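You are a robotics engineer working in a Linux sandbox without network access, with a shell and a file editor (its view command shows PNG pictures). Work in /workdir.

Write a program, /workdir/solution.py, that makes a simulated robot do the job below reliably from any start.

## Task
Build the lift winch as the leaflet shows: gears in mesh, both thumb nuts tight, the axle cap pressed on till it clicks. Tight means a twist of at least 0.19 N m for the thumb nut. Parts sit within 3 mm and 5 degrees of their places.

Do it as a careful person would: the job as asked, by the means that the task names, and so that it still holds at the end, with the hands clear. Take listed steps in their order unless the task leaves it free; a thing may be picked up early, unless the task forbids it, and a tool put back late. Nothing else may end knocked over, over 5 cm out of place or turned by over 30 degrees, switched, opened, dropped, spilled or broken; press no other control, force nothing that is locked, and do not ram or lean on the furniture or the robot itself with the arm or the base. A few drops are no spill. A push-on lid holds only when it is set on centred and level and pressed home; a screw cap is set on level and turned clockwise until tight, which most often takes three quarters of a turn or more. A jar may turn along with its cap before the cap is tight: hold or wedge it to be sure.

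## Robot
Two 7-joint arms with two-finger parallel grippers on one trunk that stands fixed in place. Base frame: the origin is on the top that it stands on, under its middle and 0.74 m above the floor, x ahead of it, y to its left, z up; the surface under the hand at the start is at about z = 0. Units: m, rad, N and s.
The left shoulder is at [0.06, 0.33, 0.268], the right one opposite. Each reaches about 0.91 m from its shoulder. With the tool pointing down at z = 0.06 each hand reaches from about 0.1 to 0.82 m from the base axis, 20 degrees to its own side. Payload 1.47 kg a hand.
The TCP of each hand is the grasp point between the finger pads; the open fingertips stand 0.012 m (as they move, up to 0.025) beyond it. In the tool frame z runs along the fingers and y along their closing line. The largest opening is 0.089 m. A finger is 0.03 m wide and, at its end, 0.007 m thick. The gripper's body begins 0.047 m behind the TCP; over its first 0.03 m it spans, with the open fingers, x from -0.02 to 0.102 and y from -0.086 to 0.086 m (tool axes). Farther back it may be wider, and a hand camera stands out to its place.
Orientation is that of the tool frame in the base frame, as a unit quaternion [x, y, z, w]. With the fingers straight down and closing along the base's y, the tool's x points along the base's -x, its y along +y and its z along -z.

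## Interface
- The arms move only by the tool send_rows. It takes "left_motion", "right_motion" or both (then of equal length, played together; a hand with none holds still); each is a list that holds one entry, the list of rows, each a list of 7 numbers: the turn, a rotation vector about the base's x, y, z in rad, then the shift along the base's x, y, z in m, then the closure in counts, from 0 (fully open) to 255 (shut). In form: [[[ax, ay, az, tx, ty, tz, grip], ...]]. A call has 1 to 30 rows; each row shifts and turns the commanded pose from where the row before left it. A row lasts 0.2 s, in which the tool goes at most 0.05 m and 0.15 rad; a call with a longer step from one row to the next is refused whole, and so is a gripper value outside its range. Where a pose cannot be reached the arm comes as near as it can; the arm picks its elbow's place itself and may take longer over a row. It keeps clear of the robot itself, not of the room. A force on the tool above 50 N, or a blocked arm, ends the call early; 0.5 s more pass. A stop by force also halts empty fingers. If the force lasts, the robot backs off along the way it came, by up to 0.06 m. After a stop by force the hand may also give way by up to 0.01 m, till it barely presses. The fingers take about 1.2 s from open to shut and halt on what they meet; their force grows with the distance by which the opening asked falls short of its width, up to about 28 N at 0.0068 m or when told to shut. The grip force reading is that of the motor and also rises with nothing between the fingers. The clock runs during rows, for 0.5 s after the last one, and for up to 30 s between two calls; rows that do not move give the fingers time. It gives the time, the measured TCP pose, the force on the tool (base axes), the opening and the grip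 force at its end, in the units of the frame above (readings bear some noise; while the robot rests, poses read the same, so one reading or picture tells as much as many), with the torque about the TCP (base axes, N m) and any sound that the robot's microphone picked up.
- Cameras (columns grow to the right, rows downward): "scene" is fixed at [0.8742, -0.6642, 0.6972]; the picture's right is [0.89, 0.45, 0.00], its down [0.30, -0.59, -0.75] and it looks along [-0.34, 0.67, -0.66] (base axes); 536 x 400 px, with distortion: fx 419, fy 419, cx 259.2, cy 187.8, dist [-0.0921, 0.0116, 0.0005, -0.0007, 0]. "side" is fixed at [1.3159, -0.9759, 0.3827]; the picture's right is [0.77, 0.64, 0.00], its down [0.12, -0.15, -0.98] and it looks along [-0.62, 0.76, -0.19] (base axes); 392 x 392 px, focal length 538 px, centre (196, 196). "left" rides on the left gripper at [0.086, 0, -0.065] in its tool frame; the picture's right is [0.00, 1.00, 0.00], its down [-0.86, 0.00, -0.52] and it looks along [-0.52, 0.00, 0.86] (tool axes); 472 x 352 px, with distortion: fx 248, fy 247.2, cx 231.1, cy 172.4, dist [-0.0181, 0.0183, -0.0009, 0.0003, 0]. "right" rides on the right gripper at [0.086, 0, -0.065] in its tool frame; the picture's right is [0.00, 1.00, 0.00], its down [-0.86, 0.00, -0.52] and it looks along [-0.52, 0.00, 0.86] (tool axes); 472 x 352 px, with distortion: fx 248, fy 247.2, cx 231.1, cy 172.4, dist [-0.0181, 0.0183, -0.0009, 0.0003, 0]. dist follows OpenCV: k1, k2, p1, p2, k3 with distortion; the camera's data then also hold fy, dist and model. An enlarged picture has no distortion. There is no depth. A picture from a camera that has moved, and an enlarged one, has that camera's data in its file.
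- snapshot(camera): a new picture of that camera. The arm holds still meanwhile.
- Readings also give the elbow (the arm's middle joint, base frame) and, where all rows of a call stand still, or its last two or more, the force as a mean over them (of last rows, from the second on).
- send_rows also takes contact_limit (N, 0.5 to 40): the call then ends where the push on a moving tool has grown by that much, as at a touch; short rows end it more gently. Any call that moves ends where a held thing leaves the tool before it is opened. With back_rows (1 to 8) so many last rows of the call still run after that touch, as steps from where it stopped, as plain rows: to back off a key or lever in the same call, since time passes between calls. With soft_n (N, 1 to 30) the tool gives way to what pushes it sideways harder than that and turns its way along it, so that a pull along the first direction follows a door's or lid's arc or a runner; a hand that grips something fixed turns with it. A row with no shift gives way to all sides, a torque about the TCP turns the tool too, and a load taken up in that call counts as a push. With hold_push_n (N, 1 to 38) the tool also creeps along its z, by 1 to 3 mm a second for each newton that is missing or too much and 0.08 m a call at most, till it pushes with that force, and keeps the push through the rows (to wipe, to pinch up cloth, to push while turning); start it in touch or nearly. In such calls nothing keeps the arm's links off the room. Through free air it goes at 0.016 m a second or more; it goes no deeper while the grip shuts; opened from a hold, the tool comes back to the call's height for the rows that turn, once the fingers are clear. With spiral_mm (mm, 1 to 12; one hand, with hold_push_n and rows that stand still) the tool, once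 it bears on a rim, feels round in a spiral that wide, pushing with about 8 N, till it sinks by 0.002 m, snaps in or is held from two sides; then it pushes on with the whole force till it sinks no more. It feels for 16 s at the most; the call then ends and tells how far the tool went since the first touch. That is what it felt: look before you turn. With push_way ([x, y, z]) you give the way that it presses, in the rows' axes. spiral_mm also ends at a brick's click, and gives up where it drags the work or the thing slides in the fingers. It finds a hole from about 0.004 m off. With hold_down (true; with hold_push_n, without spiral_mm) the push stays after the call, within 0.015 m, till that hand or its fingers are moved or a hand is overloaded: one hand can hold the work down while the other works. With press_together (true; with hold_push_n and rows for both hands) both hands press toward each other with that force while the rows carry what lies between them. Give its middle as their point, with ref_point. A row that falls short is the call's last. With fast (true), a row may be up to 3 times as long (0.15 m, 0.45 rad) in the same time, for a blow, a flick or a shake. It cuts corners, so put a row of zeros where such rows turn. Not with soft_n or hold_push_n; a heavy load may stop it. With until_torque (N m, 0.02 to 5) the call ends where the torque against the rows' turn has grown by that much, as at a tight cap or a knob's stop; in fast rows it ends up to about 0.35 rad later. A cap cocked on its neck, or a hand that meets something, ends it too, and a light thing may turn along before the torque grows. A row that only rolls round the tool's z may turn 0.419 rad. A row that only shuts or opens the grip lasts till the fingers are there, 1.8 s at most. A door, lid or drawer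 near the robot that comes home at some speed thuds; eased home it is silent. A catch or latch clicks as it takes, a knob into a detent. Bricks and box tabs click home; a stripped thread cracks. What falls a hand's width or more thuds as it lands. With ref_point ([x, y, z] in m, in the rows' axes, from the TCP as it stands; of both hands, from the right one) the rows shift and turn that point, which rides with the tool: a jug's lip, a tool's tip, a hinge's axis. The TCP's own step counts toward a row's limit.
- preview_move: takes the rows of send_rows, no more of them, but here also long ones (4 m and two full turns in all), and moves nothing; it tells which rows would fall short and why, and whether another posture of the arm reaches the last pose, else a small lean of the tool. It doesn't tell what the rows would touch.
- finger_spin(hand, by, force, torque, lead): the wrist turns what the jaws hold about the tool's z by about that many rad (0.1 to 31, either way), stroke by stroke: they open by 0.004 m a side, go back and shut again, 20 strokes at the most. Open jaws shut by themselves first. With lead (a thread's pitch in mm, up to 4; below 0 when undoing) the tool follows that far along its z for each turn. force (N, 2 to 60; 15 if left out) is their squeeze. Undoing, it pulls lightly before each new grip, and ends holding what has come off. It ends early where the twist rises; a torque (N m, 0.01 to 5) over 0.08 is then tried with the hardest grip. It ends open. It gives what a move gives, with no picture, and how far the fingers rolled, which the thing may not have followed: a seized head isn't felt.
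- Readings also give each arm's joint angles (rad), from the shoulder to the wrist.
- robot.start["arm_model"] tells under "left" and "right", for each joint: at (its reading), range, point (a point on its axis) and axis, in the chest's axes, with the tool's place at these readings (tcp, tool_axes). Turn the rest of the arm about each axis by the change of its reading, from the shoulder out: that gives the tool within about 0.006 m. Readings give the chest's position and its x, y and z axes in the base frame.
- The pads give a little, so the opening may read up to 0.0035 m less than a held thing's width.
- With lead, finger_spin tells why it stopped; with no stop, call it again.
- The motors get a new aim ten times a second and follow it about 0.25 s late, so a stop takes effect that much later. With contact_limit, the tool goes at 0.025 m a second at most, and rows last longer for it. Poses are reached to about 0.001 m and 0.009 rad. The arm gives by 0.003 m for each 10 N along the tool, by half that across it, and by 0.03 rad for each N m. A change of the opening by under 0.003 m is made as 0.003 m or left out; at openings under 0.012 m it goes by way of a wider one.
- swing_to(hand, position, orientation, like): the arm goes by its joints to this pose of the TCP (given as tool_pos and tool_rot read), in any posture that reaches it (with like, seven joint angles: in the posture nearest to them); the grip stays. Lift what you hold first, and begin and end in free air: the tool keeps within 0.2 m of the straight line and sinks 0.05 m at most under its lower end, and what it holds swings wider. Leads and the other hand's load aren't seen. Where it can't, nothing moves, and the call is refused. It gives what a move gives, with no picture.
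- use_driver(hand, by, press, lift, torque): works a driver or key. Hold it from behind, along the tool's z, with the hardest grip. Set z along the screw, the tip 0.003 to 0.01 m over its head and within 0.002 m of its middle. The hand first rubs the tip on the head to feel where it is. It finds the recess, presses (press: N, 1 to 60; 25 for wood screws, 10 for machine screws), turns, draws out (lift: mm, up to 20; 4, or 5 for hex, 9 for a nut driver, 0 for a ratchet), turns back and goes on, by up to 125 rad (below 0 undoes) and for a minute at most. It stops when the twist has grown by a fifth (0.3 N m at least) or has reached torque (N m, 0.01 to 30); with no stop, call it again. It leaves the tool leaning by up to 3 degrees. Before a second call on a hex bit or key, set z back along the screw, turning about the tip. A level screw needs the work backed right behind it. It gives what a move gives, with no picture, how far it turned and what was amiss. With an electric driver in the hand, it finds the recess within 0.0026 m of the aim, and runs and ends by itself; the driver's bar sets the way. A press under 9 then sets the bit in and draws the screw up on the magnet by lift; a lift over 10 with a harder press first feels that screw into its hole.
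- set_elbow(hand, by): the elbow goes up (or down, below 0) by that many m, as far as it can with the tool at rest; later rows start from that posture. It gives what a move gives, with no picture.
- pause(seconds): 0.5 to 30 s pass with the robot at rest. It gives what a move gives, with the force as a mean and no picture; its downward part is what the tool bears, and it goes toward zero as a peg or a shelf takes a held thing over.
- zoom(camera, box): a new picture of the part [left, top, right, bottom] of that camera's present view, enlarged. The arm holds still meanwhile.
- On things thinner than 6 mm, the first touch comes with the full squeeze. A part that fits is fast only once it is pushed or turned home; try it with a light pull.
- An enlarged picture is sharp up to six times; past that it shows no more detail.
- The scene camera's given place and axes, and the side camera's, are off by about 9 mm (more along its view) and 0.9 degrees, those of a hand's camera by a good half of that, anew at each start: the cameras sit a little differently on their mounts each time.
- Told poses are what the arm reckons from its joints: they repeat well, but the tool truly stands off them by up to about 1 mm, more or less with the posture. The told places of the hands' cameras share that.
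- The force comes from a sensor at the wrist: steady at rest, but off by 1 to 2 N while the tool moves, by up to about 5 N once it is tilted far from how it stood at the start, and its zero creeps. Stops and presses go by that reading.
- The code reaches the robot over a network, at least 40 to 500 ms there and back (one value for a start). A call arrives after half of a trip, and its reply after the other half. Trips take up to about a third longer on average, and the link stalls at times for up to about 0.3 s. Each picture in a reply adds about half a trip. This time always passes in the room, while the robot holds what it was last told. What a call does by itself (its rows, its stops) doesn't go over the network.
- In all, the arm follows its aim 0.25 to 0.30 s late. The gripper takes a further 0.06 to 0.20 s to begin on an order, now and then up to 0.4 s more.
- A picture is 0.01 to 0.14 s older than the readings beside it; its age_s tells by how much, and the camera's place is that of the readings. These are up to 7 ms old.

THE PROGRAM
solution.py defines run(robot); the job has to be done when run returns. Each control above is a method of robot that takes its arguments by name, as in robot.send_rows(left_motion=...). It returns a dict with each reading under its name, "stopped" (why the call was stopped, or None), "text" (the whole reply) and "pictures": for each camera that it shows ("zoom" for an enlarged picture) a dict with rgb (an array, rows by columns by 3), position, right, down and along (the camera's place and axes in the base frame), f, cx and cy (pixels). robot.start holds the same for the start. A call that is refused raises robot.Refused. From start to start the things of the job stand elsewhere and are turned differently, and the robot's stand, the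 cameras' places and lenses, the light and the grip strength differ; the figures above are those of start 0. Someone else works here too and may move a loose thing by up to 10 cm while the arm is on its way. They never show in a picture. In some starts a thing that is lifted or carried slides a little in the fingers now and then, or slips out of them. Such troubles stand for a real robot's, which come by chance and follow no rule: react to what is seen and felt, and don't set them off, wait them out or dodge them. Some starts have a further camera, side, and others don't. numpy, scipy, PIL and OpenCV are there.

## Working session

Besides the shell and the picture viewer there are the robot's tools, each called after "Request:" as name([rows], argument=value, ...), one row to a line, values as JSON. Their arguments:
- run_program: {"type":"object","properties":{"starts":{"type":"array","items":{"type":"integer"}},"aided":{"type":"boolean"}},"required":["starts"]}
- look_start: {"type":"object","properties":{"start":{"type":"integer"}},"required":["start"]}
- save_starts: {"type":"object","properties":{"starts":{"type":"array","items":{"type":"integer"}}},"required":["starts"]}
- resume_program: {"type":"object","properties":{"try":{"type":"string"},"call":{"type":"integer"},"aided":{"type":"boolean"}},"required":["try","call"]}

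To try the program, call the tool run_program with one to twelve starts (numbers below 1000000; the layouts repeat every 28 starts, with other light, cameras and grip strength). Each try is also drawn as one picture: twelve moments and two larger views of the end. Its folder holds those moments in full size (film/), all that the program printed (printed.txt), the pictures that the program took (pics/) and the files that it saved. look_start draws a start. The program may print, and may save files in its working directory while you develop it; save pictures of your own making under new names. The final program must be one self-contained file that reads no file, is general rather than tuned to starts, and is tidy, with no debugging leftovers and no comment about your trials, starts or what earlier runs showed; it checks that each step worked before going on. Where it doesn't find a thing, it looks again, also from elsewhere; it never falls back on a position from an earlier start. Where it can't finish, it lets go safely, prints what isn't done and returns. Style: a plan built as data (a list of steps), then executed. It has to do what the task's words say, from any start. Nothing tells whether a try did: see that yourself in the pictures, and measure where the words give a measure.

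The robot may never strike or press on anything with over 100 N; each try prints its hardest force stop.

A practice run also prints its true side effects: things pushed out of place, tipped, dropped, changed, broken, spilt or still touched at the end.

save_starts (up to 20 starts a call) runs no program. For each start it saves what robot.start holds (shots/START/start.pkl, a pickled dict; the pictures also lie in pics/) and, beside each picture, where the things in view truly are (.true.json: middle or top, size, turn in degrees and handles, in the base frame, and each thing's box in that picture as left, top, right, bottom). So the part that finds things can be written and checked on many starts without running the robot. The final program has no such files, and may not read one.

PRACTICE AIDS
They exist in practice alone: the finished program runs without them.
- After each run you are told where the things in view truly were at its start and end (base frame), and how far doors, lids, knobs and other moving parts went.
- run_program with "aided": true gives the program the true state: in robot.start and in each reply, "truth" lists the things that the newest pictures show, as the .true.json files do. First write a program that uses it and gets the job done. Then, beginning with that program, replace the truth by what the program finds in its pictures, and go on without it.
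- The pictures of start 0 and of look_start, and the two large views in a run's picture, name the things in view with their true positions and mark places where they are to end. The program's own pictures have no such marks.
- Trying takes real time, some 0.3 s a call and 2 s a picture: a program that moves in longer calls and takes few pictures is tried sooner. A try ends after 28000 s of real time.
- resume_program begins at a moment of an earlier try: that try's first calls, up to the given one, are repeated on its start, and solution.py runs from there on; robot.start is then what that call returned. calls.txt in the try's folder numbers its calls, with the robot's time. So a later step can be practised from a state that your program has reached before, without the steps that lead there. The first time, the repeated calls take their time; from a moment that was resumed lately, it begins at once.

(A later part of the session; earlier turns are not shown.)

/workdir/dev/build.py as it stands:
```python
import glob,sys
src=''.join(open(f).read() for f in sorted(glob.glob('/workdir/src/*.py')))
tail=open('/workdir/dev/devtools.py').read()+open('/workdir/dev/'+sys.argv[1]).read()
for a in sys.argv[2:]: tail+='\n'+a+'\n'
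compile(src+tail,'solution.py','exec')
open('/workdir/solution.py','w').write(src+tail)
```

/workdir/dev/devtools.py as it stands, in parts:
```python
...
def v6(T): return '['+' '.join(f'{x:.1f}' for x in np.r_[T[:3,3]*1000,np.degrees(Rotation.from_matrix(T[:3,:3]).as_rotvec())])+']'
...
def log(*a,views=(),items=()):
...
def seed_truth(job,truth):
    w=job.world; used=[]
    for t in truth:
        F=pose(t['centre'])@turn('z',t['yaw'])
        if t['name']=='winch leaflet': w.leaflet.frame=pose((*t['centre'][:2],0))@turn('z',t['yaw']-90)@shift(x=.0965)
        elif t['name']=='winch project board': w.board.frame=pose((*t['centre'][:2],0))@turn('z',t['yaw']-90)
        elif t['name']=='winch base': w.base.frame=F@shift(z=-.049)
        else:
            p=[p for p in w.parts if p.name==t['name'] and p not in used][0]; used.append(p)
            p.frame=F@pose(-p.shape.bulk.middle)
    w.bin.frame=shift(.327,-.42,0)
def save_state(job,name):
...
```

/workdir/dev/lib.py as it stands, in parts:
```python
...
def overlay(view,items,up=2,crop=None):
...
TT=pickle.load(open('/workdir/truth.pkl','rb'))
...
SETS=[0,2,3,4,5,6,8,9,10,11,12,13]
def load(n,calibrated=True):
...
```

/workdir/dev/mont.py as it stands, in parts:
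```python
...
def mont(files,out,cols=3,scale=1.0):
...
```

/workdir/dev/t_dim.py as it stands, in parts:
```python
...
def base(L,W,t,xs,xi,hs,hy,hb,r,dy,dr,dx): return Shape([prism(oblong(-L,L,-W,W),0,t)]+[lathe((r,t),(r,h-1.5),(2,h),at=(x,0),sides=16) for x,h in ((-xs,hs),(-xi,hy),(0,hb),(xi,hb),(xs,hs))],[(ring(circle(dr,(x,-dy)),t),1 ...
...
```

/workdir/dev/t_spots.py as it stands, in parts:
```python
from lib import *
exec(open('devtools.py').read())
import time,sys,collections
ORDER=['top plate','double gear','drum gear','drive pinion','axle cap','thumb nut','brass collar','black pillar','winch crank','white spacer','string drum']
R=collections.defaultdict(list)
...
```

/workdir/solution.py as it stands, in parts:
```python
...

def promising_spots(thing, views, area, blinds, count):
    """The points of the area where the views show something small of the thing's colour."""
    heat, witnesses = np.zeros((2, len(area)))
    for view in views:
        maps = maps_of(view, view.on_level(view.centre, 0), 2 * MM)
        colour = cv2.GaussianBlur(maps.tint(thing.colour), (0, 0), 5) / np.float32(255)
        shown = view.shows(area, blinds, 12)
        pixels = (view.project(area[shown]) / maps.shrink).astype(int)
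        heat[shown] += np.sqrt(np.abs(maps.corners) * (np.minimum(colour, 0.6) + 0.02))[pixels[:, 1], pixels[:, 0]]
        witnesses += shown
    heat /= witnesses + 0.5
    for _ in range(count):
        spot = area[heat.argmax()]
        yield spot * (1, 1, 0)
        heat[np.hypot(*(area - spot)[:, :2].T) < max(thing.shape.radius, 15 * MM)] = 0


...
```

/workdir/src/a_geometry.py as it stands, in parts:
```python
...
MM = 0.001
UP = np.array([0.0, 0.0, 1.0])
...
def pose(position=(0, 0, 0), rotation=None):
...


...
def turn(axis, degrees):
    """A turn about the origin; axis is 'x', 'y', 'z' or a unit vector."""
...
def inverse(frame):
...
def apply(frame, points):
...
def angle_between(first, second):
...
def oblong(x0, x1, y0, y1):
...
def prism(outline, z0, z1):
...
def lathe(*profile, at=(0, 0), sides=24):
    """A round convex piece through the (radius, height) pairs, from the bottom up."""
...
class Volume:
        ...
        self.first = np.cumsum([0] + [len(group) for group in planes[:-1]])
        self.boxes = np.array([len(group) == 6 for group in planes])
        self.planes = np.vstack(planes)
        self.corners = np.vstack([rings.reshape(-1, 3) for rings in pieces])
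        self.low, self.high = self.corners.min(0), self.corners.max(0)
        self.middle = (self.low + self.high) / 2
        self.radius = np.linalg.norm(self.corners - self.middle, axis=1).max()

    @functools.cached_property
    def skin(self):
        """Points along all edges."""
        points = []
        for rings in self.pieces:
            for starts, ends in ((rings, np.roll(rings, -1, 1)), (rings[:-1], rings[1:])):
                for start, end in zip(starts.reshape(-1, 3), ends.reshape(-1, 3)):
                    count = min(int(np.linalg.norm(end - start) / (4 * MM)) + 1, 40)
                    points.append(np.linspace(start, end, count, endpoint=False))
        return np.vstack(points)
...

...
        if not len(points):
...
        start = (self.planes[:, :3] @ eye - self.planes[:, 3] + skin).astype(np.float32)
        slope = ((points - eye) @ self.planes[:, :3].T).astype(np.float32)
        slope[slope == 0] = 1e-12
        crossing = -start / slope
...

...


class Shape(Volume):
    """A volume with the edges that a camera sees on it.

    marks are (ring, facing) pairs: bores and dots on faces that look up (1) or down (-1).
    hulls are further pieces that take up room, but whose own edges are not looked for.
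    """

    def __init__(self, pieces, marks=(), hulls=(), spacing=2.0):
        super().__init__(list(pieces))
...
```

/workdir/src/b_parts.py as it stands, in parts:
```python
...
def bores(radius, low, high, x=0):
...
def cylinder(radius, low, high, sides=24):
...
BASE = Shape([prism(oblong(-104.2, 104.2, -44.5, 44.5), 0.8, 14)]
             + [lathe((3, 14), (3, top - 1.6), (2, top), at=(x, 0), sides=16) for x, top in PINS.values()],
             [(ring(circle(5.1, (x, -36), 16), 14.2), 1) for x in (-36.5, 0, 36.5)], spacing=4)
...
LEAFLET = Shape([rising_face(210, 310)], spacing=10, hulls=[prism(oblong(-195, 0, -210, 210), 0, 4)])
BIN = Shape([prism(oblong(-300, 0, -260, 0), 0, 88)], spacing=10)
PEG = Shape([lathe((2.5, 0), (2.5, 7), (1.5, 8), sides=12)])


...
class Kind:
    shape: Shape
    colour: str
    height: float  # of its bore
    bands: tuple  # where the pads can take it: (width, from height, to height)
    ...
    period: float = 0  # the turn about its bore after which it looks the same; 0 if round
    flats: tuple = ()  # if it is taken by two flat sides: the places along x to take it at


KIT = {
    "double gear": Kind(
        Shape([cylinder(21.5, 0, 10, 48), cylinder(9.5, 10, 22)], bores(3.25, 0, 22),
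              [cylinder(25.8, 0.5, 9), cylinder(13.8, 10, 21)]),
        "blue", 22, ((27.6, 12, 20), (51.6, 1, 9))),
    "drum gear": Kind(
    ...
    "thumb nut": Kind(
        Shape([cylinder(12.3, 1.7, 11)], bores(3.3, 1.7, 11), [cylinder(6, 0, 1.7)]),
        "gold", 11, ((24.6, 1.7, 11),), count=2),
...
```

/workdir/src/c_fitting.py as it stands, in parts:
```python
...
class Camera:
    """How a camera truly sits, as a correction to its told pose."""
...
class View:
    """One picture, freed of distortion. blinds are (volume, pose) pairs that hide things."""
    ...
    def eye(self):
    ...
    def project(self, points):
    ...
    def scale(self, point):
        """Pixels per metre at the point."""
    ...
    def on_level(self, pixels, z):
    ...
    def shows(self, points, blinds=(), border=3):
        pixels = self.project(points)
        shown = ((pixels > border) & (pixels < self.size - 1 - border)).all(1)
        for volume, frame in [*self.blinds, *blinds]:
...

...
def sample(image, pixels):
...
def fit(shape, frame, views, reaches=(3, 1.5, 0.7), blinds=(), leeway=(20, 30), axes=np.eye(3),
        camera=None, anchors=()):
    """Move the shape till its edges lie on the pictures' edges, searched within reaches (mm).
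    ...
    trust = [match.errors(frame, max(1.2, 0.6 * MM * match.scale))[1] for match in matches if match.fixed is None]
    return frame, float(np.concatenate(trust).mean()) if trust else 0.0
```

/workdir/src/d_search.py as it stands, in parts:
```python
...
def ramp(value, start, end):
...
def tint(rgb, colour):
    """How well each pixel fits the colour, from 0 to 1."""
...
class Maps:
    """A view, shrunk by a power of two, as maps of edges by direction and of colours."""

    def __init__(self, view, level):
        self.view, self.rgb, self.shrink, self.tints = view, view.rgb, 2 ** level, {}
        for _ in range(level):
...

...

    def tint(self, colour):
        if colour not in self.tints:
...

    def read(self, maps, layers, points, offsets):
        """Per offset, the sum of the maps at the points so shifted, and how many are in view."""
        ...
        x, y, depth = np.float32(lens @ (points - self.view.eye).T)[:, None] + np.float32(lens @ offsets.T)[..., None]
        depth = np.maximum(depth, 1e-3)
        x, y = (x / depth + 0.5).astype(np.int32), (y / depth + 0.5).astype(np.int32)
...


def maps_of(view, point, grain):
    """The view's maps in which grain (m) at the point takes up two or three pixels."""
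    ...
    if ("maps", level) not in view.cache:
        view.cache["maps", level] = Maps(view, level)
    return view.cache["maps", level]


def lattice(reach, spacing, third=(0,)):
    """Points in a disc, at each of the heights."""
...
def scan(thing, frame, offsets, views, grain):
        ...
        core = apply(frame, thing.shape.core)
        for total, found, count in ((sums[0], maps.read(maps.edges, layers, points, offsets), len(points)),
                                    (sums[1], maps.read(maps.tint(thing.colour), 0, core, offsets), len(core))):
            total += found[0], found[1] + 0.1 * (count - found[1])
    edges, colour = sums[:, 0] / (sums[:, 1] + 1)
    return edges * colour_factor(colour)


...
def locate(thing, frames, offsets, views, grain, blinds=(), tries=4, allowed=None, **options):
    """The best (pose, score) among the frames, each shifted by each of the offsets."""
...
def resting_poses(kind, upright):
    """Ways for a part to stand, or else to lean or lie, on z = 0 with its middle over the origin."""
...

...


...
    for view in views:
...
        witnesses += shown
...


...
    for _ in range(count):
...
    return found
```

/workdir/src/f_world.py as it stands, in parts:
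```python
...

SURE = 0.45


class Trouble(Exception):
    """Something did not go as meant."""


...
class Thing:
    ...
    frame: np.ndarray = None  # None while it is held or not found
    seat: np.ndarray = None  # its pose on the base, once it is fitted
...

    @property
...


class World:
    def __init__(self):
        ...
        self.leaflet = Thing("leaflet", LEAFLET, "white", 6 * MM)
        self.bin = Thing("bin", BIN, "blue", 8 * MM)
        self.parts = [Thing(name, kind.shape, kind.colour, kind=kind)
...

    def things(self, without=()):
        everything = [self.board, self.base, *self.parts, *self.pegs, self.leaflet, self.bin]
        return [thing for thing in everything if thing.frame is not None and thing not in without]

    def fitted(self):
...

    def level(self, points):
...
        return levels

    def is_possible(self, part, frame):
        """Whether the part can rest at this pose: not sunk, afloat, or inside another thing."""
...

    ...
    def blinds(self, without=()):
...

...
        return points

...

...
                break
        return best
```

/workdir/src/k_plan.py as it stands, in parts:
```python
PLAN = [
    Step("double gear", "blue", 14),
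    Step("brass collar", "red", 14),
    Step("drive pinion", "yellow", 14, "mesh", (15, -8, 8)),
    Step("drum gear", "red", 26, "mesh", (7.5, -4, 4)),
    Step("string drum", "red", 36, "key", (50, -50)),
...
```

```bash
cd /workdir
python - <<'E'
import re
def sub(f,a,b):
    s=open(f).read(); assert s.count(a)==1,(f,a,s.count(a)); open(f,'w').write(s.replace(a,b))
f='src/a_geometry.py'
s=open(f).read()
i=s.index('    def hides(self'); j=s.index('class Shape(Volume)')
s=s[:i]+'''    def clear_share(self, points, eye, skin=0.15 * MM):
        """How much of the line from the eye to each point is free, up to the first piece."""
        if not len(points):
            return np.zeros(0)
        start = (self.planes[:, :3] @ eye - self.planes[:, 3] + skin).astype(np.float32)
        slope = ((points - eye) @ self.planes[:, :3].T).astype(np.float32)
        slope[slope == 0] = 1e-12
        crossing = -start / slope
        enter = np.maximum(np.maximum.reduceat(np.where(slope < 0, crossing, 0), self.first, 1), 0)
        leave = np.minimum(np.minimum.reduceat(np.where(slope > 0, crossing, 1), self.first, 1), 1)
        return np.where(enter < leave, enter, 1).min(1)

    def hides(self, points, eye):
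        return self.clear_share(points, eye) < 1


'''+s[j:]
open(f,'w').write(s)

f='src/d_search.py'
s=open(f).read()
i=s.index('    @functools.cached_property\n    def corners'); j=s.index('    def tint(self, colour)')
s=s[:i]+s[j:]
i=s.index('def promising_spots')
s=s[:i]+'''def blurred_at(image, pixels, sigma):
    small = cv2.resize(np.float32(image), None, fx=0.25, fy=0.25, interpolation=cv2.INTER_AREA)
    columns, rows = np.minimum(pixels // 4, np.array(small.shape[::-1]) - 1).astype(int).T
    return cv2.GaussianBlur(small, (0, 0), sigma / 4)[rows, columns]


def promise(views, area, blinds, colour, size):
    """How much each point of the area looks like something of that colour and size."""
    total, witnesses = np.zeros((2, len(area)))
    for view in views:
        middle = view.on_level(view.centre, 0)
        maps, shown = maps_of(view, middle, 2 * MM), view.shows(area, blinds, 12)
        pixels, spread = view.project(area[shown]) / maps.shrink, size * view.scale(middle) / maps.shrink
        strength, *leanings = (blurred_at(each, pixels, spread / 2) for each in (maps.strength, *maps.slant))
        share = blurred_at(maps.tint(colour), pixels, spread / 5) / 255
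        total[shown] += np.sqrt(np.abs(strength - np.hypot(*leanings))) * (np.minimum(share, 0.8) + 0.05)
        witnesses += shown
    return total / (witnesses + 0.5)


def peaks(area, values, apart, count):
    """The points of the area with the highest values, no two of them close together."""
    values, found = values.copy(), []
    for _ in range(count):
        found.append(area[values.argmax()] * (1, 1, 0))
        values[np.hypot(*(area - found[-1])[:, :2].T) < apart] = -np.inf
    return found
'''
open(f,'w').write(s)

f='src/f_world.py'
s=open(f).read()
i=s.index('    def level(self'); j=s.index('    def is_possible')
s=s[:i]+'''    def level(self, points):
        """The height of the table, the board, the base or a fitted part under each point."""
        levels, ground = np.zeros(len(points)), points * (1, 1, 0)
        for thing in (self.board, self.base, *self.fitted()):
            near = np.hypot(*(ground - thing.middle)[:, :2].T) < thing.shape.bulk.radius
            back, sky = inverse(thing.frame), thing.middle * (1, 1, 0) + 20 * UP
            free = thing.shape.bulk.clear_share(apply(back, ground[near]), apply(back, sky), 0)
            levels[near] = np.maximum(levels[near], (1 - free) * sky[2])
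        return levels

'''+s[j:]
s+='''
    def area(self):
        """Points a little over all places where a loose part may lie."""
        xs, ys = np.arange(-0.40, 0.24, 4 * MM), np.arange(-0.56, 0.64, 4 * MM)
        points = apply(self.board.frame, list(itertools.product(xs, ys, [0])))
        points[:, 2] = self.level(points) + 10 * MM
        return points

    def look_at_spot(self, part, spot, views, upright):
        """The part's best (pose, score) near the spot, either standing or any other way."""
        shape = part.shape
        grain = float(np.clip(shape.radius / 14, 2 * MM, 5 * MM))
        views = [view for view in views if view.shows([spot + 0.02 * UP], border=10)[0]]
        views = sorted(views, key=lambda view: -view.scale(spot))[:4 if upright else 3]
        if not views:
            return None, 0.0
        levels, counts = np.unique(np.round(self.level(spot + lattice(30 * MM, 3 * MM)) / grain), return_counts=True)
        levels = levels[counts > 0.06 * counts.sum()] * grain
        if part.kind.flats:
            levels = np.r_[levels, levels + 9 * MM]
        frames = [pose(spot) @ frame for frame in resting_poses(part.kind, upright)]
        return locate(part, frames, lattice(max(14 * MM, shape.radius), grain, levels), views, grain,
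                      self.blinds([self.board, part]), tries=2 if upright else 5,
                      allowed=lambda frame: self.is_possible(part, frame), leeway=(8, 15))

    def look_for(self, part, views, upright):
        """The part's best (pose, score) in views of the whole table."""
        area, size = self.area(), np.sort(part.shape.high - part.shape.low)[1]
        values = promise(views, area, self.blinds([self.board]), part.colour, size)
        for spot in part.not_at:
            values[np.hypot(*(area - spot)[:, :2].T) < 12 * MM] = 0
        best = None, 0.0
        for spot in peaks(area, values, max(14 * MM, part.shape.radius), 12 if upright else 7):
            for posture in {True, upright}:
                best = max(best, self.look_at_spot(part, spot, views, posture), key=lambda entry: entry[1])
            if best[1] > SURE:
                break
        return best
'''
s=s.replace("    seat: np.ndarray = None  # its pose on the base, once it is fitted\n","    seat: np.ndarray = None  # its pose on the base, once it is fitted\n    not_at: list = field(default_factory=list)  # places where a close look did not find it\n")
s=s.replace("class Trouble(","SURE = 0.45\n\n\nclass Trouble(")
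open(f,'w').write(s)
sub('src/c_fitting.py','''        pixels = self.project(points)
        shown =''','''        pixels = self.project(points)
        shown =''')
E
cat > dev/t_search.py <<'E'
from lib import *
exec(open('devtools.py').read())
import time,sys
ORDER=['top plate','double gear','drum gear','drive pinion','thumb nut','brass collar','axle cap','black pillar','winch crank','white spacer','string drum']
for n in map(int,sys.argv[1:]) if len(sys.argv)>1 else SETS:
    cams,pan,cal=load(n)
    class J: world=World()
    seed_truth(J,TT[n]); w=J.world
    w.base.frame,_=fit(BASE,w.base.frame,cal['right'],(6,3,1.5,.7))
    T={p:p.middle for p in w.parts}
    for p in w.parts: p.frame=None
    t0=time.time(); msg=''
    order=sorted(w.parts,key=lambda p:ORDER.index(p.name))
    def err(p,f): return min(np.linalg.norm(apply(f,p.shape.middle)-T[q]) for q in T if q.name==p.name)*1e3 if f is not None else 999
    seen=[]; _l=World.look_at_spot
    def las(s,*a): r=_l(s,*a); seen.append(r); return r
    w.look_at_spot=lambda *a: las(w,*a)
    for upright,thr in ((True,SURE),(False,.15)):
        for p in order:
            if p.frame is not None: continue
            t1=time.time(); seen.clear()
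            f,s=w.look_for(p,pan,upright)
            false=max([r[1] for r in seen if err(p,r[0])>12],default=0)
            if s>thr: p.frame=f
            msg+=f"{'' if upright else '*'}{p.name.split()[-1][:4]} {s*100:.0f}"+(f'/{false*100:.0f}' if false>.15 else '')+(f' e{err(p,f):.0f}' if err(p,f)>3 else '')+(f' t{angle_between(f[:3,2],UP):.0f}' if f is not None and angle_between(f[:3,2],UP)>5 else '')+(f' {time.time()-t1:.0f}s' if time.time()-t1>8 else '')+'; '
    print(n,f'{time.time()-t0:.0f}s',msg,flush=True)
    pickle.dump([(p.name,p.frame) for p in w.parts],open(f'/tmp/found{n}.pkl','wb'))
E
cd dev; export OMP_NUM_THREADS=1 OPENBLAS_NUM_THREADS=1; (timeout 550 python t_search.py 0 2 3 4 5 6 > /tmp/a.txt 2>&1 & timeout 550 python t_search.py 8 9 10 11 12 13 > /tmp/b.txt 2>&1; wait); cat /tmp/a.txt /tmp/b.txt
```

```text
0 28s plat 46; gear 40; gear 43; pini 44/15; nut 64; nut 45; coll 51; cap 48/22; pill 59; pill 53; cran 47; spac 54/16; drum 46; *gear 45; *gear 43; *pini 44/19 12s; 
2 25s plat 55; gear 54; gear 50; pini 43; nut 49/16; nut 44/16 t7; coll 36/19; cap 49; pill 56; pill 33/33 e377; cran 51/17; spac 46/17; drum 27 e5 t6; *pini 43/25 11s; *nut 55/20 t177; *coll 42/22 t8; *pill 58 t90; *drum 62 t23; 
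3 54s plat 61; gear 40; gear 38 t12; pini 44; nut 54; nut 56; coll 41 t7; cap 50/18; pill 57; pill 57; cran 33/31; spac 51; drum 61; *gear 47; *gear 52 t13; *pini 44/16 16s; *coll 41 t7; *cran 33/21 22s; 
4 49s plat 54/31; gear 39; gear 44; pini 37; nut 60/16; nut 29/20 e6 t14; coll 49/16; cap 38/19; pill 71/19; pill 64/19; cran 37/21; spac 49/16; drum 57; *gear 39/22; *gear 53; *pini 31/18 13s; *nut 39/16 t34; *cap 38/21; *cran 38/26 15s; 
5 54s plat 57; gear 36; gear 45; pini 41; nut 47/18; nut 56/18; coll 46/16; cap 57; pill 64; pill 53; cran 40/22; spac 47/19; drum 48; *gear 36; *pini 41 12s; *cran 40/29 24s; 
6 57s plat 64; gear 29; gear 37; pini 20 e5; nut 47; nut 32/17 t9; coll 46/16; cap 32/22; pill 42/24; pill 42/24; cran 35/24; spac 64/15; drum 38; *gear 29/16; *gear 37; *pini 42/17 e3 t59 13s; *nut 43/18 e3 t167; *cap 38/19 t8; *pill 43/40 t91; *pill 42/40; *cran 35/29 11s; *drum 38; 
8 53s plat 65/16; gear 39; gear 38; pini 45; nut 54/22; nut 59/22; coll 55/16; cap 47; pill 57; pill 66; cran 33; spac 52/19; drum 44; *gear 39; *gear 38; *pini 44/18 14s; *cran 33/30 12s; *drum 44/23; 
9 96s plat 41/28; gear 26; gear 20 e8; pini 29 e3; nut 27; nut 27; coll 21/18 t8; cap 30/18; pill 51; pill 37/35; cran 34/20 e5; spac 56/18; drum 36 e6; *plat 45/45 e656 t90 22s; *gear 31 e6; *gear 33 e8 t164; *pini 33/17 e5 t179 14s; *nut 50/20 t52; *nut 30/20 e7 t178; *coll 28/20 e4 t90; *cap 32/23 t16; *pill 37/35; *cran 34/30 e5 18s; *drum 35 e5; 
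10 29s plat 55/17; gear 45; gear 46; pini 54; nut 51; nut 37/21; coll 53; cap 47; pill 60; pill 56; cran 44/21; spac 24/24 e195; drum 58; *gear 45; *nut 48 t179; *cran 44/36 12s; *spac 49/30 t90; 
11 53s plat 59; gear 42/17; gear 43; pini 42; nut 51; nut 43/24; coll 65; cap 37/20; pill 58/16; pill 57/16; cran 19/18 e9 t8; spac 51; drum 57; *gear 42; *gear 43 8s; *pini 40 13s; *nut 49 t178; *cap 37/18 t177; *cran 38 t26 16s; 
12 57s plat 47; gear 31; gear 43; pini 40; nut 49/22; nut 29/22; coll 48/17 e3; cap 37/23; pill 77; pill 45/45 e309; cran 28/28 e559 t6; spac 63/17; drum 44; *gear 31/15; *gear 45; *pini 40/18 12s; *nut 51/17 t177; *cap 40/17 t17; *cran 63/63 e71 t90 14s; *drum 44/15; 
13 55s plat 50; gear 38; gear 60; pini 40; nut 48; nut 43 t6; coll 37/20; cap 30; pill 47; pill 10 e413; cran 33/33 e353; spac 40/26; drum 50; *gear 38/23; *pini 40/17 15s; *nut 43/16 t179; *coll 39/20 t19; *cap 30/22; *pill 57/22 t89; *cran 32/23 17s; *spac 43/35 e5 t22; 
```

```bash
cd /workdir/dev && cat > t_found.py <<'E'
from lib import *
import sys
ims=[]
for a in sys.argv[1:]:
    n,name=a.split(':'); n=int(n)
    cams,pan,cal=load(n)
    for nm,f in pickle.load(open(f'/tmp/found{n}.pkl','rb')):
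        if name not in nm or f is None: continue
        sh=KIT[nm].shape; c=apply(f,sh.middle)
        vs=sorted([v for v in pan if v.shows([c],border=10)[0]],key=lambda v:-v.scale(c))[:3]
        for v in (vs*3)[:3]:
            im=overlay(v,[(sh,f)],up=2); p=(v.project(c)*2).astype(int); r=int(max(100,sh.radius*v.scale(c)*2.2))
            im=cv2.copyMakeBorder(im,r,r,r,r,0)[p[1]:p[1]+2*r,p[0]:p[0]+2*r]; ims.append(cv2.resize(im,(200,200)))
mont(ims,'/workdir/pics/m.png',6,1)
E
python t_found.py 12:pillar 12:crank 9:plate "9:drum gear" 9:pinion 9:nut 10:nut 13:spacer 13:crank
```

```text
(no output)
```

View /workdir/pics/m.png

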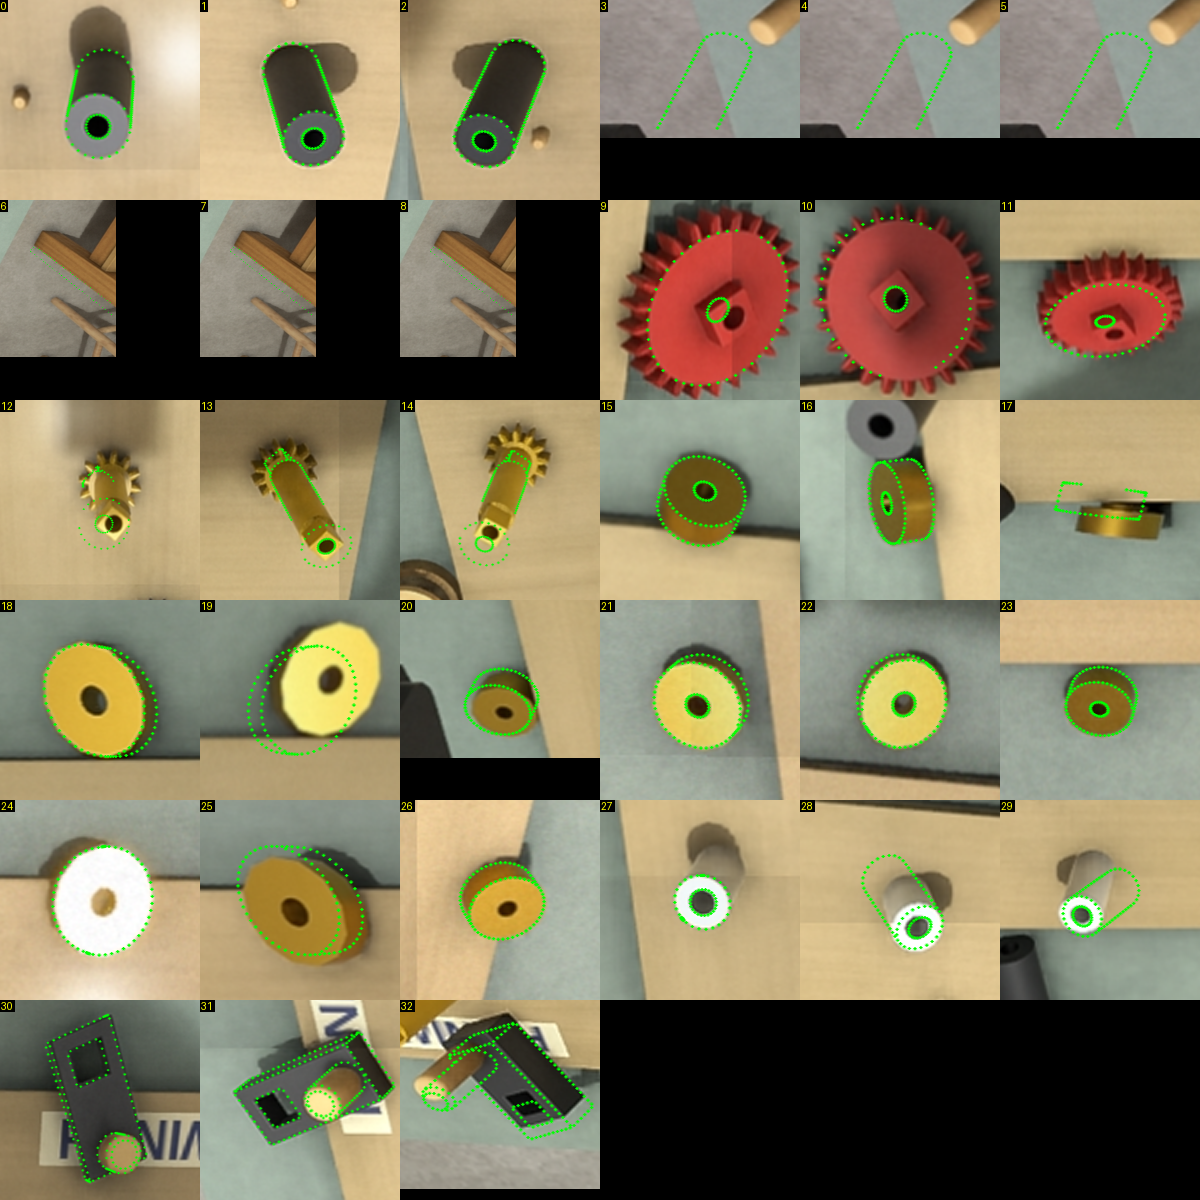

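```bash
cd /workdir && cat > dev/ed.py <<'E'
def sub(f,a,b):
    f='/workdir/src/'+f; s=open(f).read(); assert s.count(a)==1,(f,a,s.count(a)); open(f,'w').write(s.replace(a,b))
def between(f,a,b,new):
    f='/workdir/src/'+f; s=open(f).read(); i=s.index(a); j=s.index(b,i) if b else len(s); open(f,'w').write(s[:i]+new+s[j:])
E
cd dev && python - <<'E'
from ed import *
sub('b_parts.py','Shape([cylinder(12.3, 1.7, 11)], bores(3.3, 1.7, 11), [cylinder(6, 0, 1.7)]),','Shape([cylinder(12.3, 1.7, 11), cylinder(6, 0, 1.7)], bores(3.3, 0, 11)),')
sub('c_fitting.py','float(np.concatenate(trust).mean()) if trust else 0.0','float(sum(map(np.sum, trust)) / (sum(map(len, trust)) + 10))')
sub('f_world.py','np.arange(-0.40, 0.24, 4 * MM)','np.arange(-0.40, 0.21, 4 * MM)')
sub('f_world.py','SURE = 0.45','SURE = 0.36')
between('f_world.py','        return locate(part, frames, lattice(max','    def look_for','''        frame, score = locate(part, frames, lattice(max(14 * MM, shape.radius), grain, levels), views, grain,
                              self.blinds([self.board, part]), tries=2 if upright else 5,
                              allowed=lambda frame: self.is_possible(part, frame), leeway=(8, 15))
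        if frame is None:
            return None, 0.0
        witnesses = sum(view.shows(apply(frame, shape.core)).mean() for view in views)
        return frame, score * min(1, witnesses / 2) * (1 - 0.2 * ramp(part.kind.tilt(frame), 0, 180))

''')
sub('b_parts.py','''places along x to take it at
''','''places along x to take it at

    def tilt(self, frame):
        degrees = angle_between(frame[:3, 2], UP)
        return min(degrees, 180 - degrees) if self.reversible else degrees
''')
E
export OMP_NUM_THREADS=1 OPENBLAS_NUM_THREADS=1; (timeout 550 python t_search.py 0 2 3 4 5 6 > /tmp/a.txt 2>&1 & timeout 550 python t_search.py 8 9 10 11 12 13 > /tmp/b.txt 2>&1; wait); cat /tmp/a.txt /tmp/b.txt; grep -h "inspected" ../runs/01[3-9]*/log.txt ../runs/02*/log.txt | awk '{print $4,$5,$6}' | sort | tr '\n' ';'; echo;  grep -h "verified" ../runs/01[3-9]*/log.txt ../runs/02*/log.txt | awk '{print $4}' | tr '\n' ' '; python - <<'E'
from lib import *
for n in range(14): print(n,[ (np.round(t['centre'][:2],3).tolist(),t['yaw']) for t in TT[n] if 'board' in t['name'] or 'leaflet' in t['name'] or 'base' in t['name']])
E
```

```text
0 10s plat 46; gear 37; gear 42; pini 43; nut 62; nut 44; coll 49; cap 47; pill 57; pill 52; cran 46; spac 52/16; drum 45; 
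2 13s plat 54; gear 52; gear 49; pini 42; nut 42 t7; nut 39 t7; coll 35; cap 47; pill 55; pill 21/21 e377; cran 51/16; spac 45/16; drum 26 e5 t6; *coll 39/18 t8; *pill 50 t90; *drum 60 t23; 
3 28s plat 60; gear 39; gear 37 t12; pini 43; nut 52; nut 55; coll 40 t7; cap 48; pill 55; pill 56; cran 32/27; spac 49; drum 60; *cran 32/20 19s; 
4 11s plat 54/31; gear 38; gear 42; pini 37; nut 59; nut 19/19 e15; coll 47; cap 37; pill 69/19; pill 63/19; cran 37; spac 47/15; drum 56; *nut 27/19 t27; 
5 13s plat 56; gear 35; gear 44; pini 40; nut 45/17; nut 54/17; coll 44; cap 56; pill 62; pill 52; cran 39; spac 46/18; drum 48; *gear 35; 
8 20s plat 64/15; gear 38; gear 37; pini 44; nut 53/21; nut 57/21; coll 51; cap 45; pill 55; pill 65; cran 32; spac 50/18; drum 43; *cran 32/24 10s; 
9 65s plat 41; gear 26; gear 19 e8; pini 28 e3; nut 26; nut 26; coll 20/17 t8; cap 29/17; pill 50; pill 36/22; cran 34/16 e5; spac 54/17; drum 35 e6; *gear 30 e6; *gear 30 t15; *pini 28/16 e3 15s; *nut 42 t52; *nut 28 e5 t7; *coll 24 e4 t90; *cap 31/18 t16; *cran 34/18 e5 16s; *drum 35 e5; 
10 11s plat 55/16; gear 43; gear 45; pini 53; nut 50; nut 36/21; coll 51; cap 45; pill 59; pill 55; cran 43; spac 22/22 e195; drum 57; *nut 46; *spac 42/26 t90; 
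11 14s plat 58; gear 40; gear 42; pini 40; nut 50; nut 39/24; coll 63; cap 35; pill 56/16; pill 55/16; cran 19/17 e9 t8; spac 50; drum 56; *cap 35/16; *cran 36 t26; 
axle cap 0.7463;black pillar 0.8352;black pillar 0.8943;brass collar 0.4935;brass collar 0.7306;brass collar 0.7804;double gear 0.2309;double gear 0.3819;double gear 0.3838;double gear 0.4202;drive pinion 0.3649;drive pinion 0.4299;drive pinion 0.6821;drum gear 0.5539;drum gear 0.6212;drum gear 0.6311;string drum 0.114;string drum 0.1151;string drum 0.6907;thumb nut 0.7475;thumb nut 0.7901;top plate 0.9063;white spacer 0.7343;winch crank 0.5311;winch crank 0.5912;
0.6435 0.3435 0.4821 0.3162 0.4049 0.3425 0.3477 0.4924 0.5053 0.1716 0.5283 0.5778 0.7122 0.2918 0 [([0.45, -0.11], -179.0), ([0.221, -0.077], 93.0), ([0.525, -0.07], 90.0)]
1 [([0.465, -0.07], 90.0), ([0.199, -0.004], 85.0), ([0.525, -0.07], 90.0)]
2 [([0.465, -0.07], 90.0), ([0.525, -0.07], 90.0), ([0.209, -0.062], 90.0)]
3 [([0.465, -0.07], 90.0), ([0.525, -0.07], 90.0), ([0.219, -0.056], 90.0)]
4 [([0.497, -0.037], -77.0), ([0.196, 0.021], 94.0), ([0.525, -0.07], 90.0)]
5 [([0.388, -0.055], -90.0), ([0.525, -0.07], 90.0), ([0.199, -0.012], 81.0)]
6 [([0.428, -0.079], -93.0), ([0.215, -0.088], 92.0), ([0.525, -0.07], 90.0)]
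7 [([0.465, -0.07], 90.0), ([0.211, 0.039], 84.0), ([0.525, -0.07], 90.0)]
8 [([0.465, -0.07], 90.0), ([0.198, 0.016], 81.0), ([0.525, -0.07], 90.0)]
9 [([0.44, -0.11], -123.0), ([0.525, -0.07], 90.0), ([0.198, -0.047], 80.0)]
10 [([0.465, -0.07], 90.0), ([0.223, -0.074], 87.0), ([0.525, -0.07], 90.0)]
11 [([0.465, -0.07], 90.0), ([0.208, -0.044], 88.0), ([0.525, -0.07], 90.0)]
12 [([0.463, -0.15], -178.0), ([0.232, -0.097], 92.0), ([0.525, -0.07], 90.0)]
13 [([0.461, -0.051], 176.0), ([0.212, -0.084], 92.0), ([0.525, -0.07], 90.0)]
```

```bash
cd /workdir/dev && python - <<'E'
from ed import *
sub('d_search.py','self.view, self.rgb, self.shrink, self.tints = view, view.rgb, 2 ** level, {}','self.rgb, self.shrink, self.tints = rgb, 2 ** level, {}')
sub('d_search.py','def __init__(self, view, level):','def __init__(self, rgb, level):')
sub('d_search.py','"""A view, shrunk','"""A picture, shrunk')
sub('d_search.py','Maps(view, level)','Maps(view.rgb, level)')
between('d_search.py','    def read(self','        depth = np.maximum','''    def read(self, view, maps, layers, points, offsets):
        """Per offset, the sum of the maps at the points so shifted, and how many are in view."""
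        lens = np.array([[view.f, 0, view.centre[0]], [0, view.f, view.centre[1]], [0, 0, self.shrink]])
        lens = lens @ view.pose[:3, :3].T
        x, y, depth = np.float32(lens @ (points - view.eye).T)[:, None] + np.float32(lens @ offsets.T)[..., None]
''')
between('d_search.py','        for total, found, count in','    edges, colour = sums','''        for total, images, which, where in ((sums[0], maps.edges, layers, points),
                                            (sums[1], maps.tint(thing.colour), 0, core)):
            found, count = maps.read(view, images, which, where, offsets)
            total += found, count + 0.1 * (len(where) - count)
''')
sub('b_parts.py','BIN = Shape([prism(oblong(-300, 0, -260, 0), 0, 88)], spacing=10)\nPEG = Shape([lathe((2.5, 0), (2.5, 7), (1.5, 8), sides=12)])\n',
'''TUB = Shape([prism(oblong(-157, 157, -115, 115), 82, 86)], spacing=10,
            hulls=[prism(oblong(-150, 150, -108, 108), 0, 82), prism(oblong(-135, 135, -95, 95), 86, 150)])
''')
sub('f_world.py','self.bin = Thing("bin", BIN, "blue", 8 * MM)','self.tub = Thing("tub", TUB, "blue", 8 * MM)')
sub('f_world.py','self.leaflet, self.bin]','self.leaflet, self.tub]')
E
sed -i 's/w\.bin\.frame=shift(.327,-.42,0)/w.tub.frame=shift(.17,-.535,0)/; s/w\.bin/w.tub/g' devtools.py
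cat > t_tub.py <<'E'
from lib import *
exec(open('devtools.py').read())
import time
ims=[]
for n in range(14):
    s=pickle.load(open(f'/workdir/shots/{n}/start.pkl','rb'))
    v=View(s['pictures']['scene'],Camera())
    class J: world=World()
    seed_truth(J,TT[n]); w=J.world; th=w.tub; t0=time.time()
    f,sc=locate(th,[pose((.2,-.5,0))@turn('z',y) for y in range(-30,31,5)],lattice(.25,.012),[v],.012,leeway=((30,30,.1),(.01,.01,10)))
    msg=f'{n} {v6(f)} {sc:.2f}'
    if n in (0,2,3,4,5): ims.append(overlay(v,[(TUB,f)],up=1))
    if n in SETS:
        cams,pan,cal=load(n)
        f,sc=locate(th,[f@turn('z',y) for y in range(-9,10,3)],lattice(.08,.008),pan,.008,leeway=((30,30,.1),(.01,.01,10)))
        msg+=f' {v6(f)} {sc:.2f}'
        if n in (0,2,3,4,5): ims+= [overlay(p,[(TUB,f)],up=1)[:520,x:x+700] for p,x in zip(pan[:2],(0,699))]
    print(msg)
mont([cv2.resize(i,(400,298)) for i in ims],'/workdir/pics/m.png',3,1)
E
python t_tub.py
```

```text
0 [228.4 -570.8 0.0 -0.0 -0.0 2.5] 0.28 [230.1 -482.5 -0.0 -0.0 0.0 0.1] 0.11
1 [229.4 -435.8 0.0 -0.0 0.0 0.1] 0.41
2 [213.9 -430.0 0.0 0.0 -0.0 -0.3] 0.29 [231.6 -504.9 0.0 0.0 0.0 1.4] 0.10
3 [243.8 -468.3 0.0 0.0 -0.0 -0.8] 0.24 [203.6 -458.7 -0.0 -0.0 0.0 2.1] 0.06
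4 [231.5 -451.1 0.0 0.0 0.0 -1.5] 0.39 [230.7 -490.1 0.0 0.0 0.0 0.0] 0.13
5 [235.3 -531.2 -0.0 -0.0 0.0 -3.0] 0.37 [234.3 -536.9 0.0 0.0 0.0 1.7] 0.07
6 [222.7 -540.7 -0.0 -0.0 0.0 -3.7] 0.23 [185.0 -540.8 -0.0 -0.0 0.0 0.6] 0.17
7 [225.8 -451.5 -0.0 0.0 -0.0 0.1] 0.44
8 [236.7 -437.1 0.0 -0.0 -0.0 1.4] 0.41 [232.3 -483.9 0.0 0.0 -0.0 -2.2] 0.09
9 [259.4 -415.3 0.0 -0.0 0.0 -1.0] 0.44 [234.8 -492.0 -0.0 -0.0 0.0 1.3] 0.15
10 [205.4 -403.6 0.0 0.0 0.0 -1.3] 0.28 [230.3 -482.5 0.0 0.0 -0.0 0.2] 0.14
11 [228.7 -422.6 0.0 -0.0 0.0 0.2] 0.41 [233.0 -480.5 0.0 -0.0 0.0 0.6] 0.13
12 [202.2 -485.8 0.0 0.0 -0.0 25.3] 0.09 [239.9 -491.2 0.0 0.0 -0.0 18.7] 0.05
13 [246.5 -439.7 -0.0 -0.0 0.0 0.3] 0.33 [230.4 -488.2 0.0 0.0 0.0 -0.1] 0.14
```

View /workdir/pics/m.png

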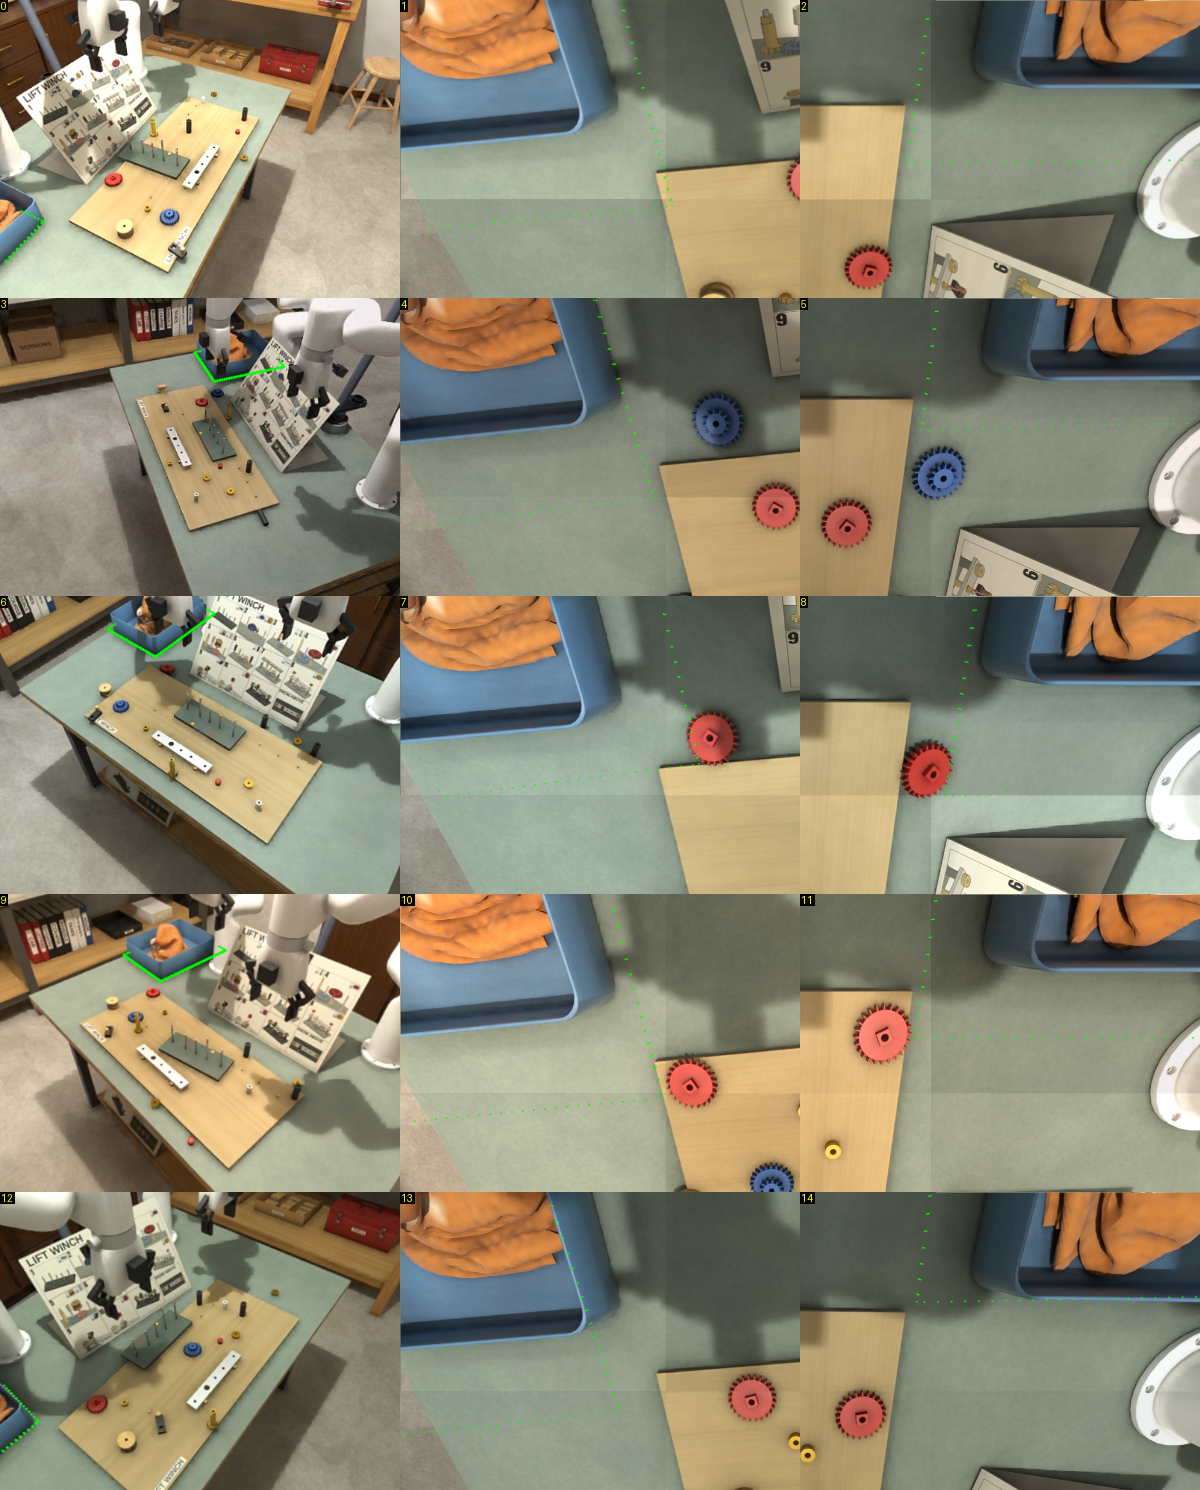

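```bash
cd /workdir/dev && python - <<'E'
from ed import *
between('b_parts.py','TUB = Shape','\n\n@dataclass','''TUB = Shape([prism(oblong(-157, 157, -115, 115), 0, 86)], spacing=10,
            hulls=[prism(oblong(-135, 135, -95, 95), 86, 150)])
''')
E
sed -i 's/lattice(.08,.008),pan,.008/lattice(.06,.006),pan,.006/' t_tub.py; python t_tub.py
```

```text
0 [141.7 -520.5 -0.0 -0.0 0.0 -1.9] 0.32 [162.5 -515.1 -0.0 -0.0 0.0 0.3] 0.13
1 [157.7 -498.3 0.0 0.0 0.0 -0.5] 0.24
2 [215.4 -452.1 0.0 -0.0 -0.0 0.1] 0.20 [162.9 -459.8 -0.0 -0.0 -0.0 -1.3] 0.08
3 [238.1 -493.6 0.0 -0.0 0.0 10.1] 0.16 [198.6 -536.6 0.0 -0.0 -0.0 1.2] 0.08
4 [233.2 -488.3 -0.0 -0.0 -0.0 16.0] 0.18 [235.5 -540.1 -0.0 -0.0 -0.0 8.7] 0.05
5 [239.6 -533.9 0.0 0.0 -0.0 -0.2] 0.26 [234.8 -535.1 -0.0 -0.0 0.0 -0.1] 0.12
6 [166.1 -501.4 -0.0 -0.0 0.0 -13.9] 0.15 [161.7 -538.1 -0.0 -0.0 0.0 0.3] 0.14
7 [149.3 -564.6 0.0 0.0 0.0 -0.5] 0.35
8 [123.0 -563.8 0.0 -0.0 0.0 2.0] 0.34 [161.1 -533.3 -0.0 -0.0 0.0 -1.4] 0.16
9 [162.1 -549.4 0.0 -0.0 0.0 -0.3] 0.42 [166.8 -537.3 0.0 -0.0 0.0 0.4] 0.13
10 [196.2 -410.6 -0.0 -0.0 -0.0 -7.9] 0.13 [161.8 -471.8 -0.0 0.0 0.0 -0.4] 0.08
11 [173.4 -495.5 0.0 0.0 0.0 -0.7] 0.22 [164.0 -535.1 0.0 -0.0 0.0 -0.6] 0.17
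12 [166.8 -432.7 -0.0 -0.0 0.0 -4.1] 0.15 [159.9 -464.3 -0.0 0.0 0.0 -0.3] 0.13
13 [264.3 -440.9 -0.0 -0.0 0.0 4.0] 0.16 [233.7 -483.8 0.0 -0.0 -0.0 10.5] 0.04
```

```bash
cd /workdir/dev && python - <<'E'
from ed import *
between('b_parts.py','TUB = Shape','\n\n@dataclass','TUB_RIM, TUB_LOAD = 86, 150  # heights of the wash tub beside the board, and of what lies in it\n')
sub('f_world.py','self.tub = Thing("tub", TUB, "blue", 8 * MM)','self.tub = Thing("tub", None, "blue", 8 * MM)')
open('/workdir/src/f_world.py','a').write('''
    def find_tub(self, views):
        """Box in the large patch that looks blue, at the rim's height, in all views that show it."""
        grid = np.stack(np.meshgrid(np.arange(0, 700, 5), np.arange(-750, 750, 5), [TUB_RIM]), -1)[:, :, 0]
        votes, witnesses = np.zeros((2, *grid.shape[:2]))
        for view in views:
            shown = view.shows(grid.reshape(-1, 3) * MM).reshape(votes.shape)
            votes += shown & (tint(sample(view.rgb, view.project(grid * MM)), self.tub.colour) > 0.5)
            witnesses += shown
        mask = cv2.morphologyEx(np.uint8((votes >= 2) & (votes > 0.7 * witnesses)), cv2.MORPH_OPEN, np.ones((3, 3)))
        count, labels = cv2.connectedComponents(mask)
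        patch = max((grid[labels == label] for label in range(1, count)), key=len, default=None)
        if patch is not None and np.ptp(patch, 0).max() > 80:
            (x0, y0, _), (x1, y1, _) = patch.min(0) - 5, patch.max(0) + 5
            self.tub.shape = Shape([prism(oblong(0, x1, y0, y1), 0, TUB_RIM),
                                    prism(oblong(0, x1 - 20, y0 + 20, y1 - 20), 0, TUB_LOAD)], spacing=50)
            self.tub.frame = np.eye(4)
''')
E
sed -i 's/    w\.tub\.frame=shift(.17,-.535,0)/    w.tub.frame=np.eye(4); w.tub.shape=Shape([prism(oblong(0,327,-650,-420),0,86)],spacing=50)/' devtools.py
cat > t_tub.py <<'E'
from lib import *
for n in SETS:
    w=World(); cams,pan,cal=load(n); w.find_tub(pan)
    print(n,w.tub.shape and (w.tub.shape.low,w.tub.shape.high))
E
python t_tub.py
```

```text
0 None
2 None
3 None
4 None
5 None
6 None
8 None
9 None
10 None
11 None
12 None
13 None
```

```bash
cd /workdir/dev && cat > /tmp/t.py <<'E'
from lib import *
ims=[]
for n in (0,6,9,12):
    cams,pan,cal=load(n)
    grid = np.stack(np.meshgrid(np.arange(0, 700, 5), np.arange(-750, 750, 5), [TUB_RIM]), -1)[:, :, 0]
    for v in pan[:2]:
        im=sample(v.rgb, v.project(grid * MM)); sh=v.shows(grid.reshape(-1,3)*MM).reshape(grid.shape[:2])
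        t=tint(im,'blue')>.5; im=im*sh[...,None]; im[t&sh]=(0,0,255); ims.append(im[:150])
mont(ims,'/workdir/pics/m.png',4,2)
E
PYTHONPATH=. python /tmp/t.py
```

```text
Traceback (most recent call last):
  File "/tmp/t.py", line 1, in <module>
    from lib import *
  File "/workdir/dev/lib.py", line 3, in <module>
    exec(compile(open(_f).read(),_f,'exec'))
    ~~~~^^^^^^^^^^^^^^^^^^^^^^^^^^^^^^^^^^^^
  File "/workdir/src/a_geometry.py", line 5, in <module>
    import cv2
ModuleNotFoundError: No module named 'cv2'
```

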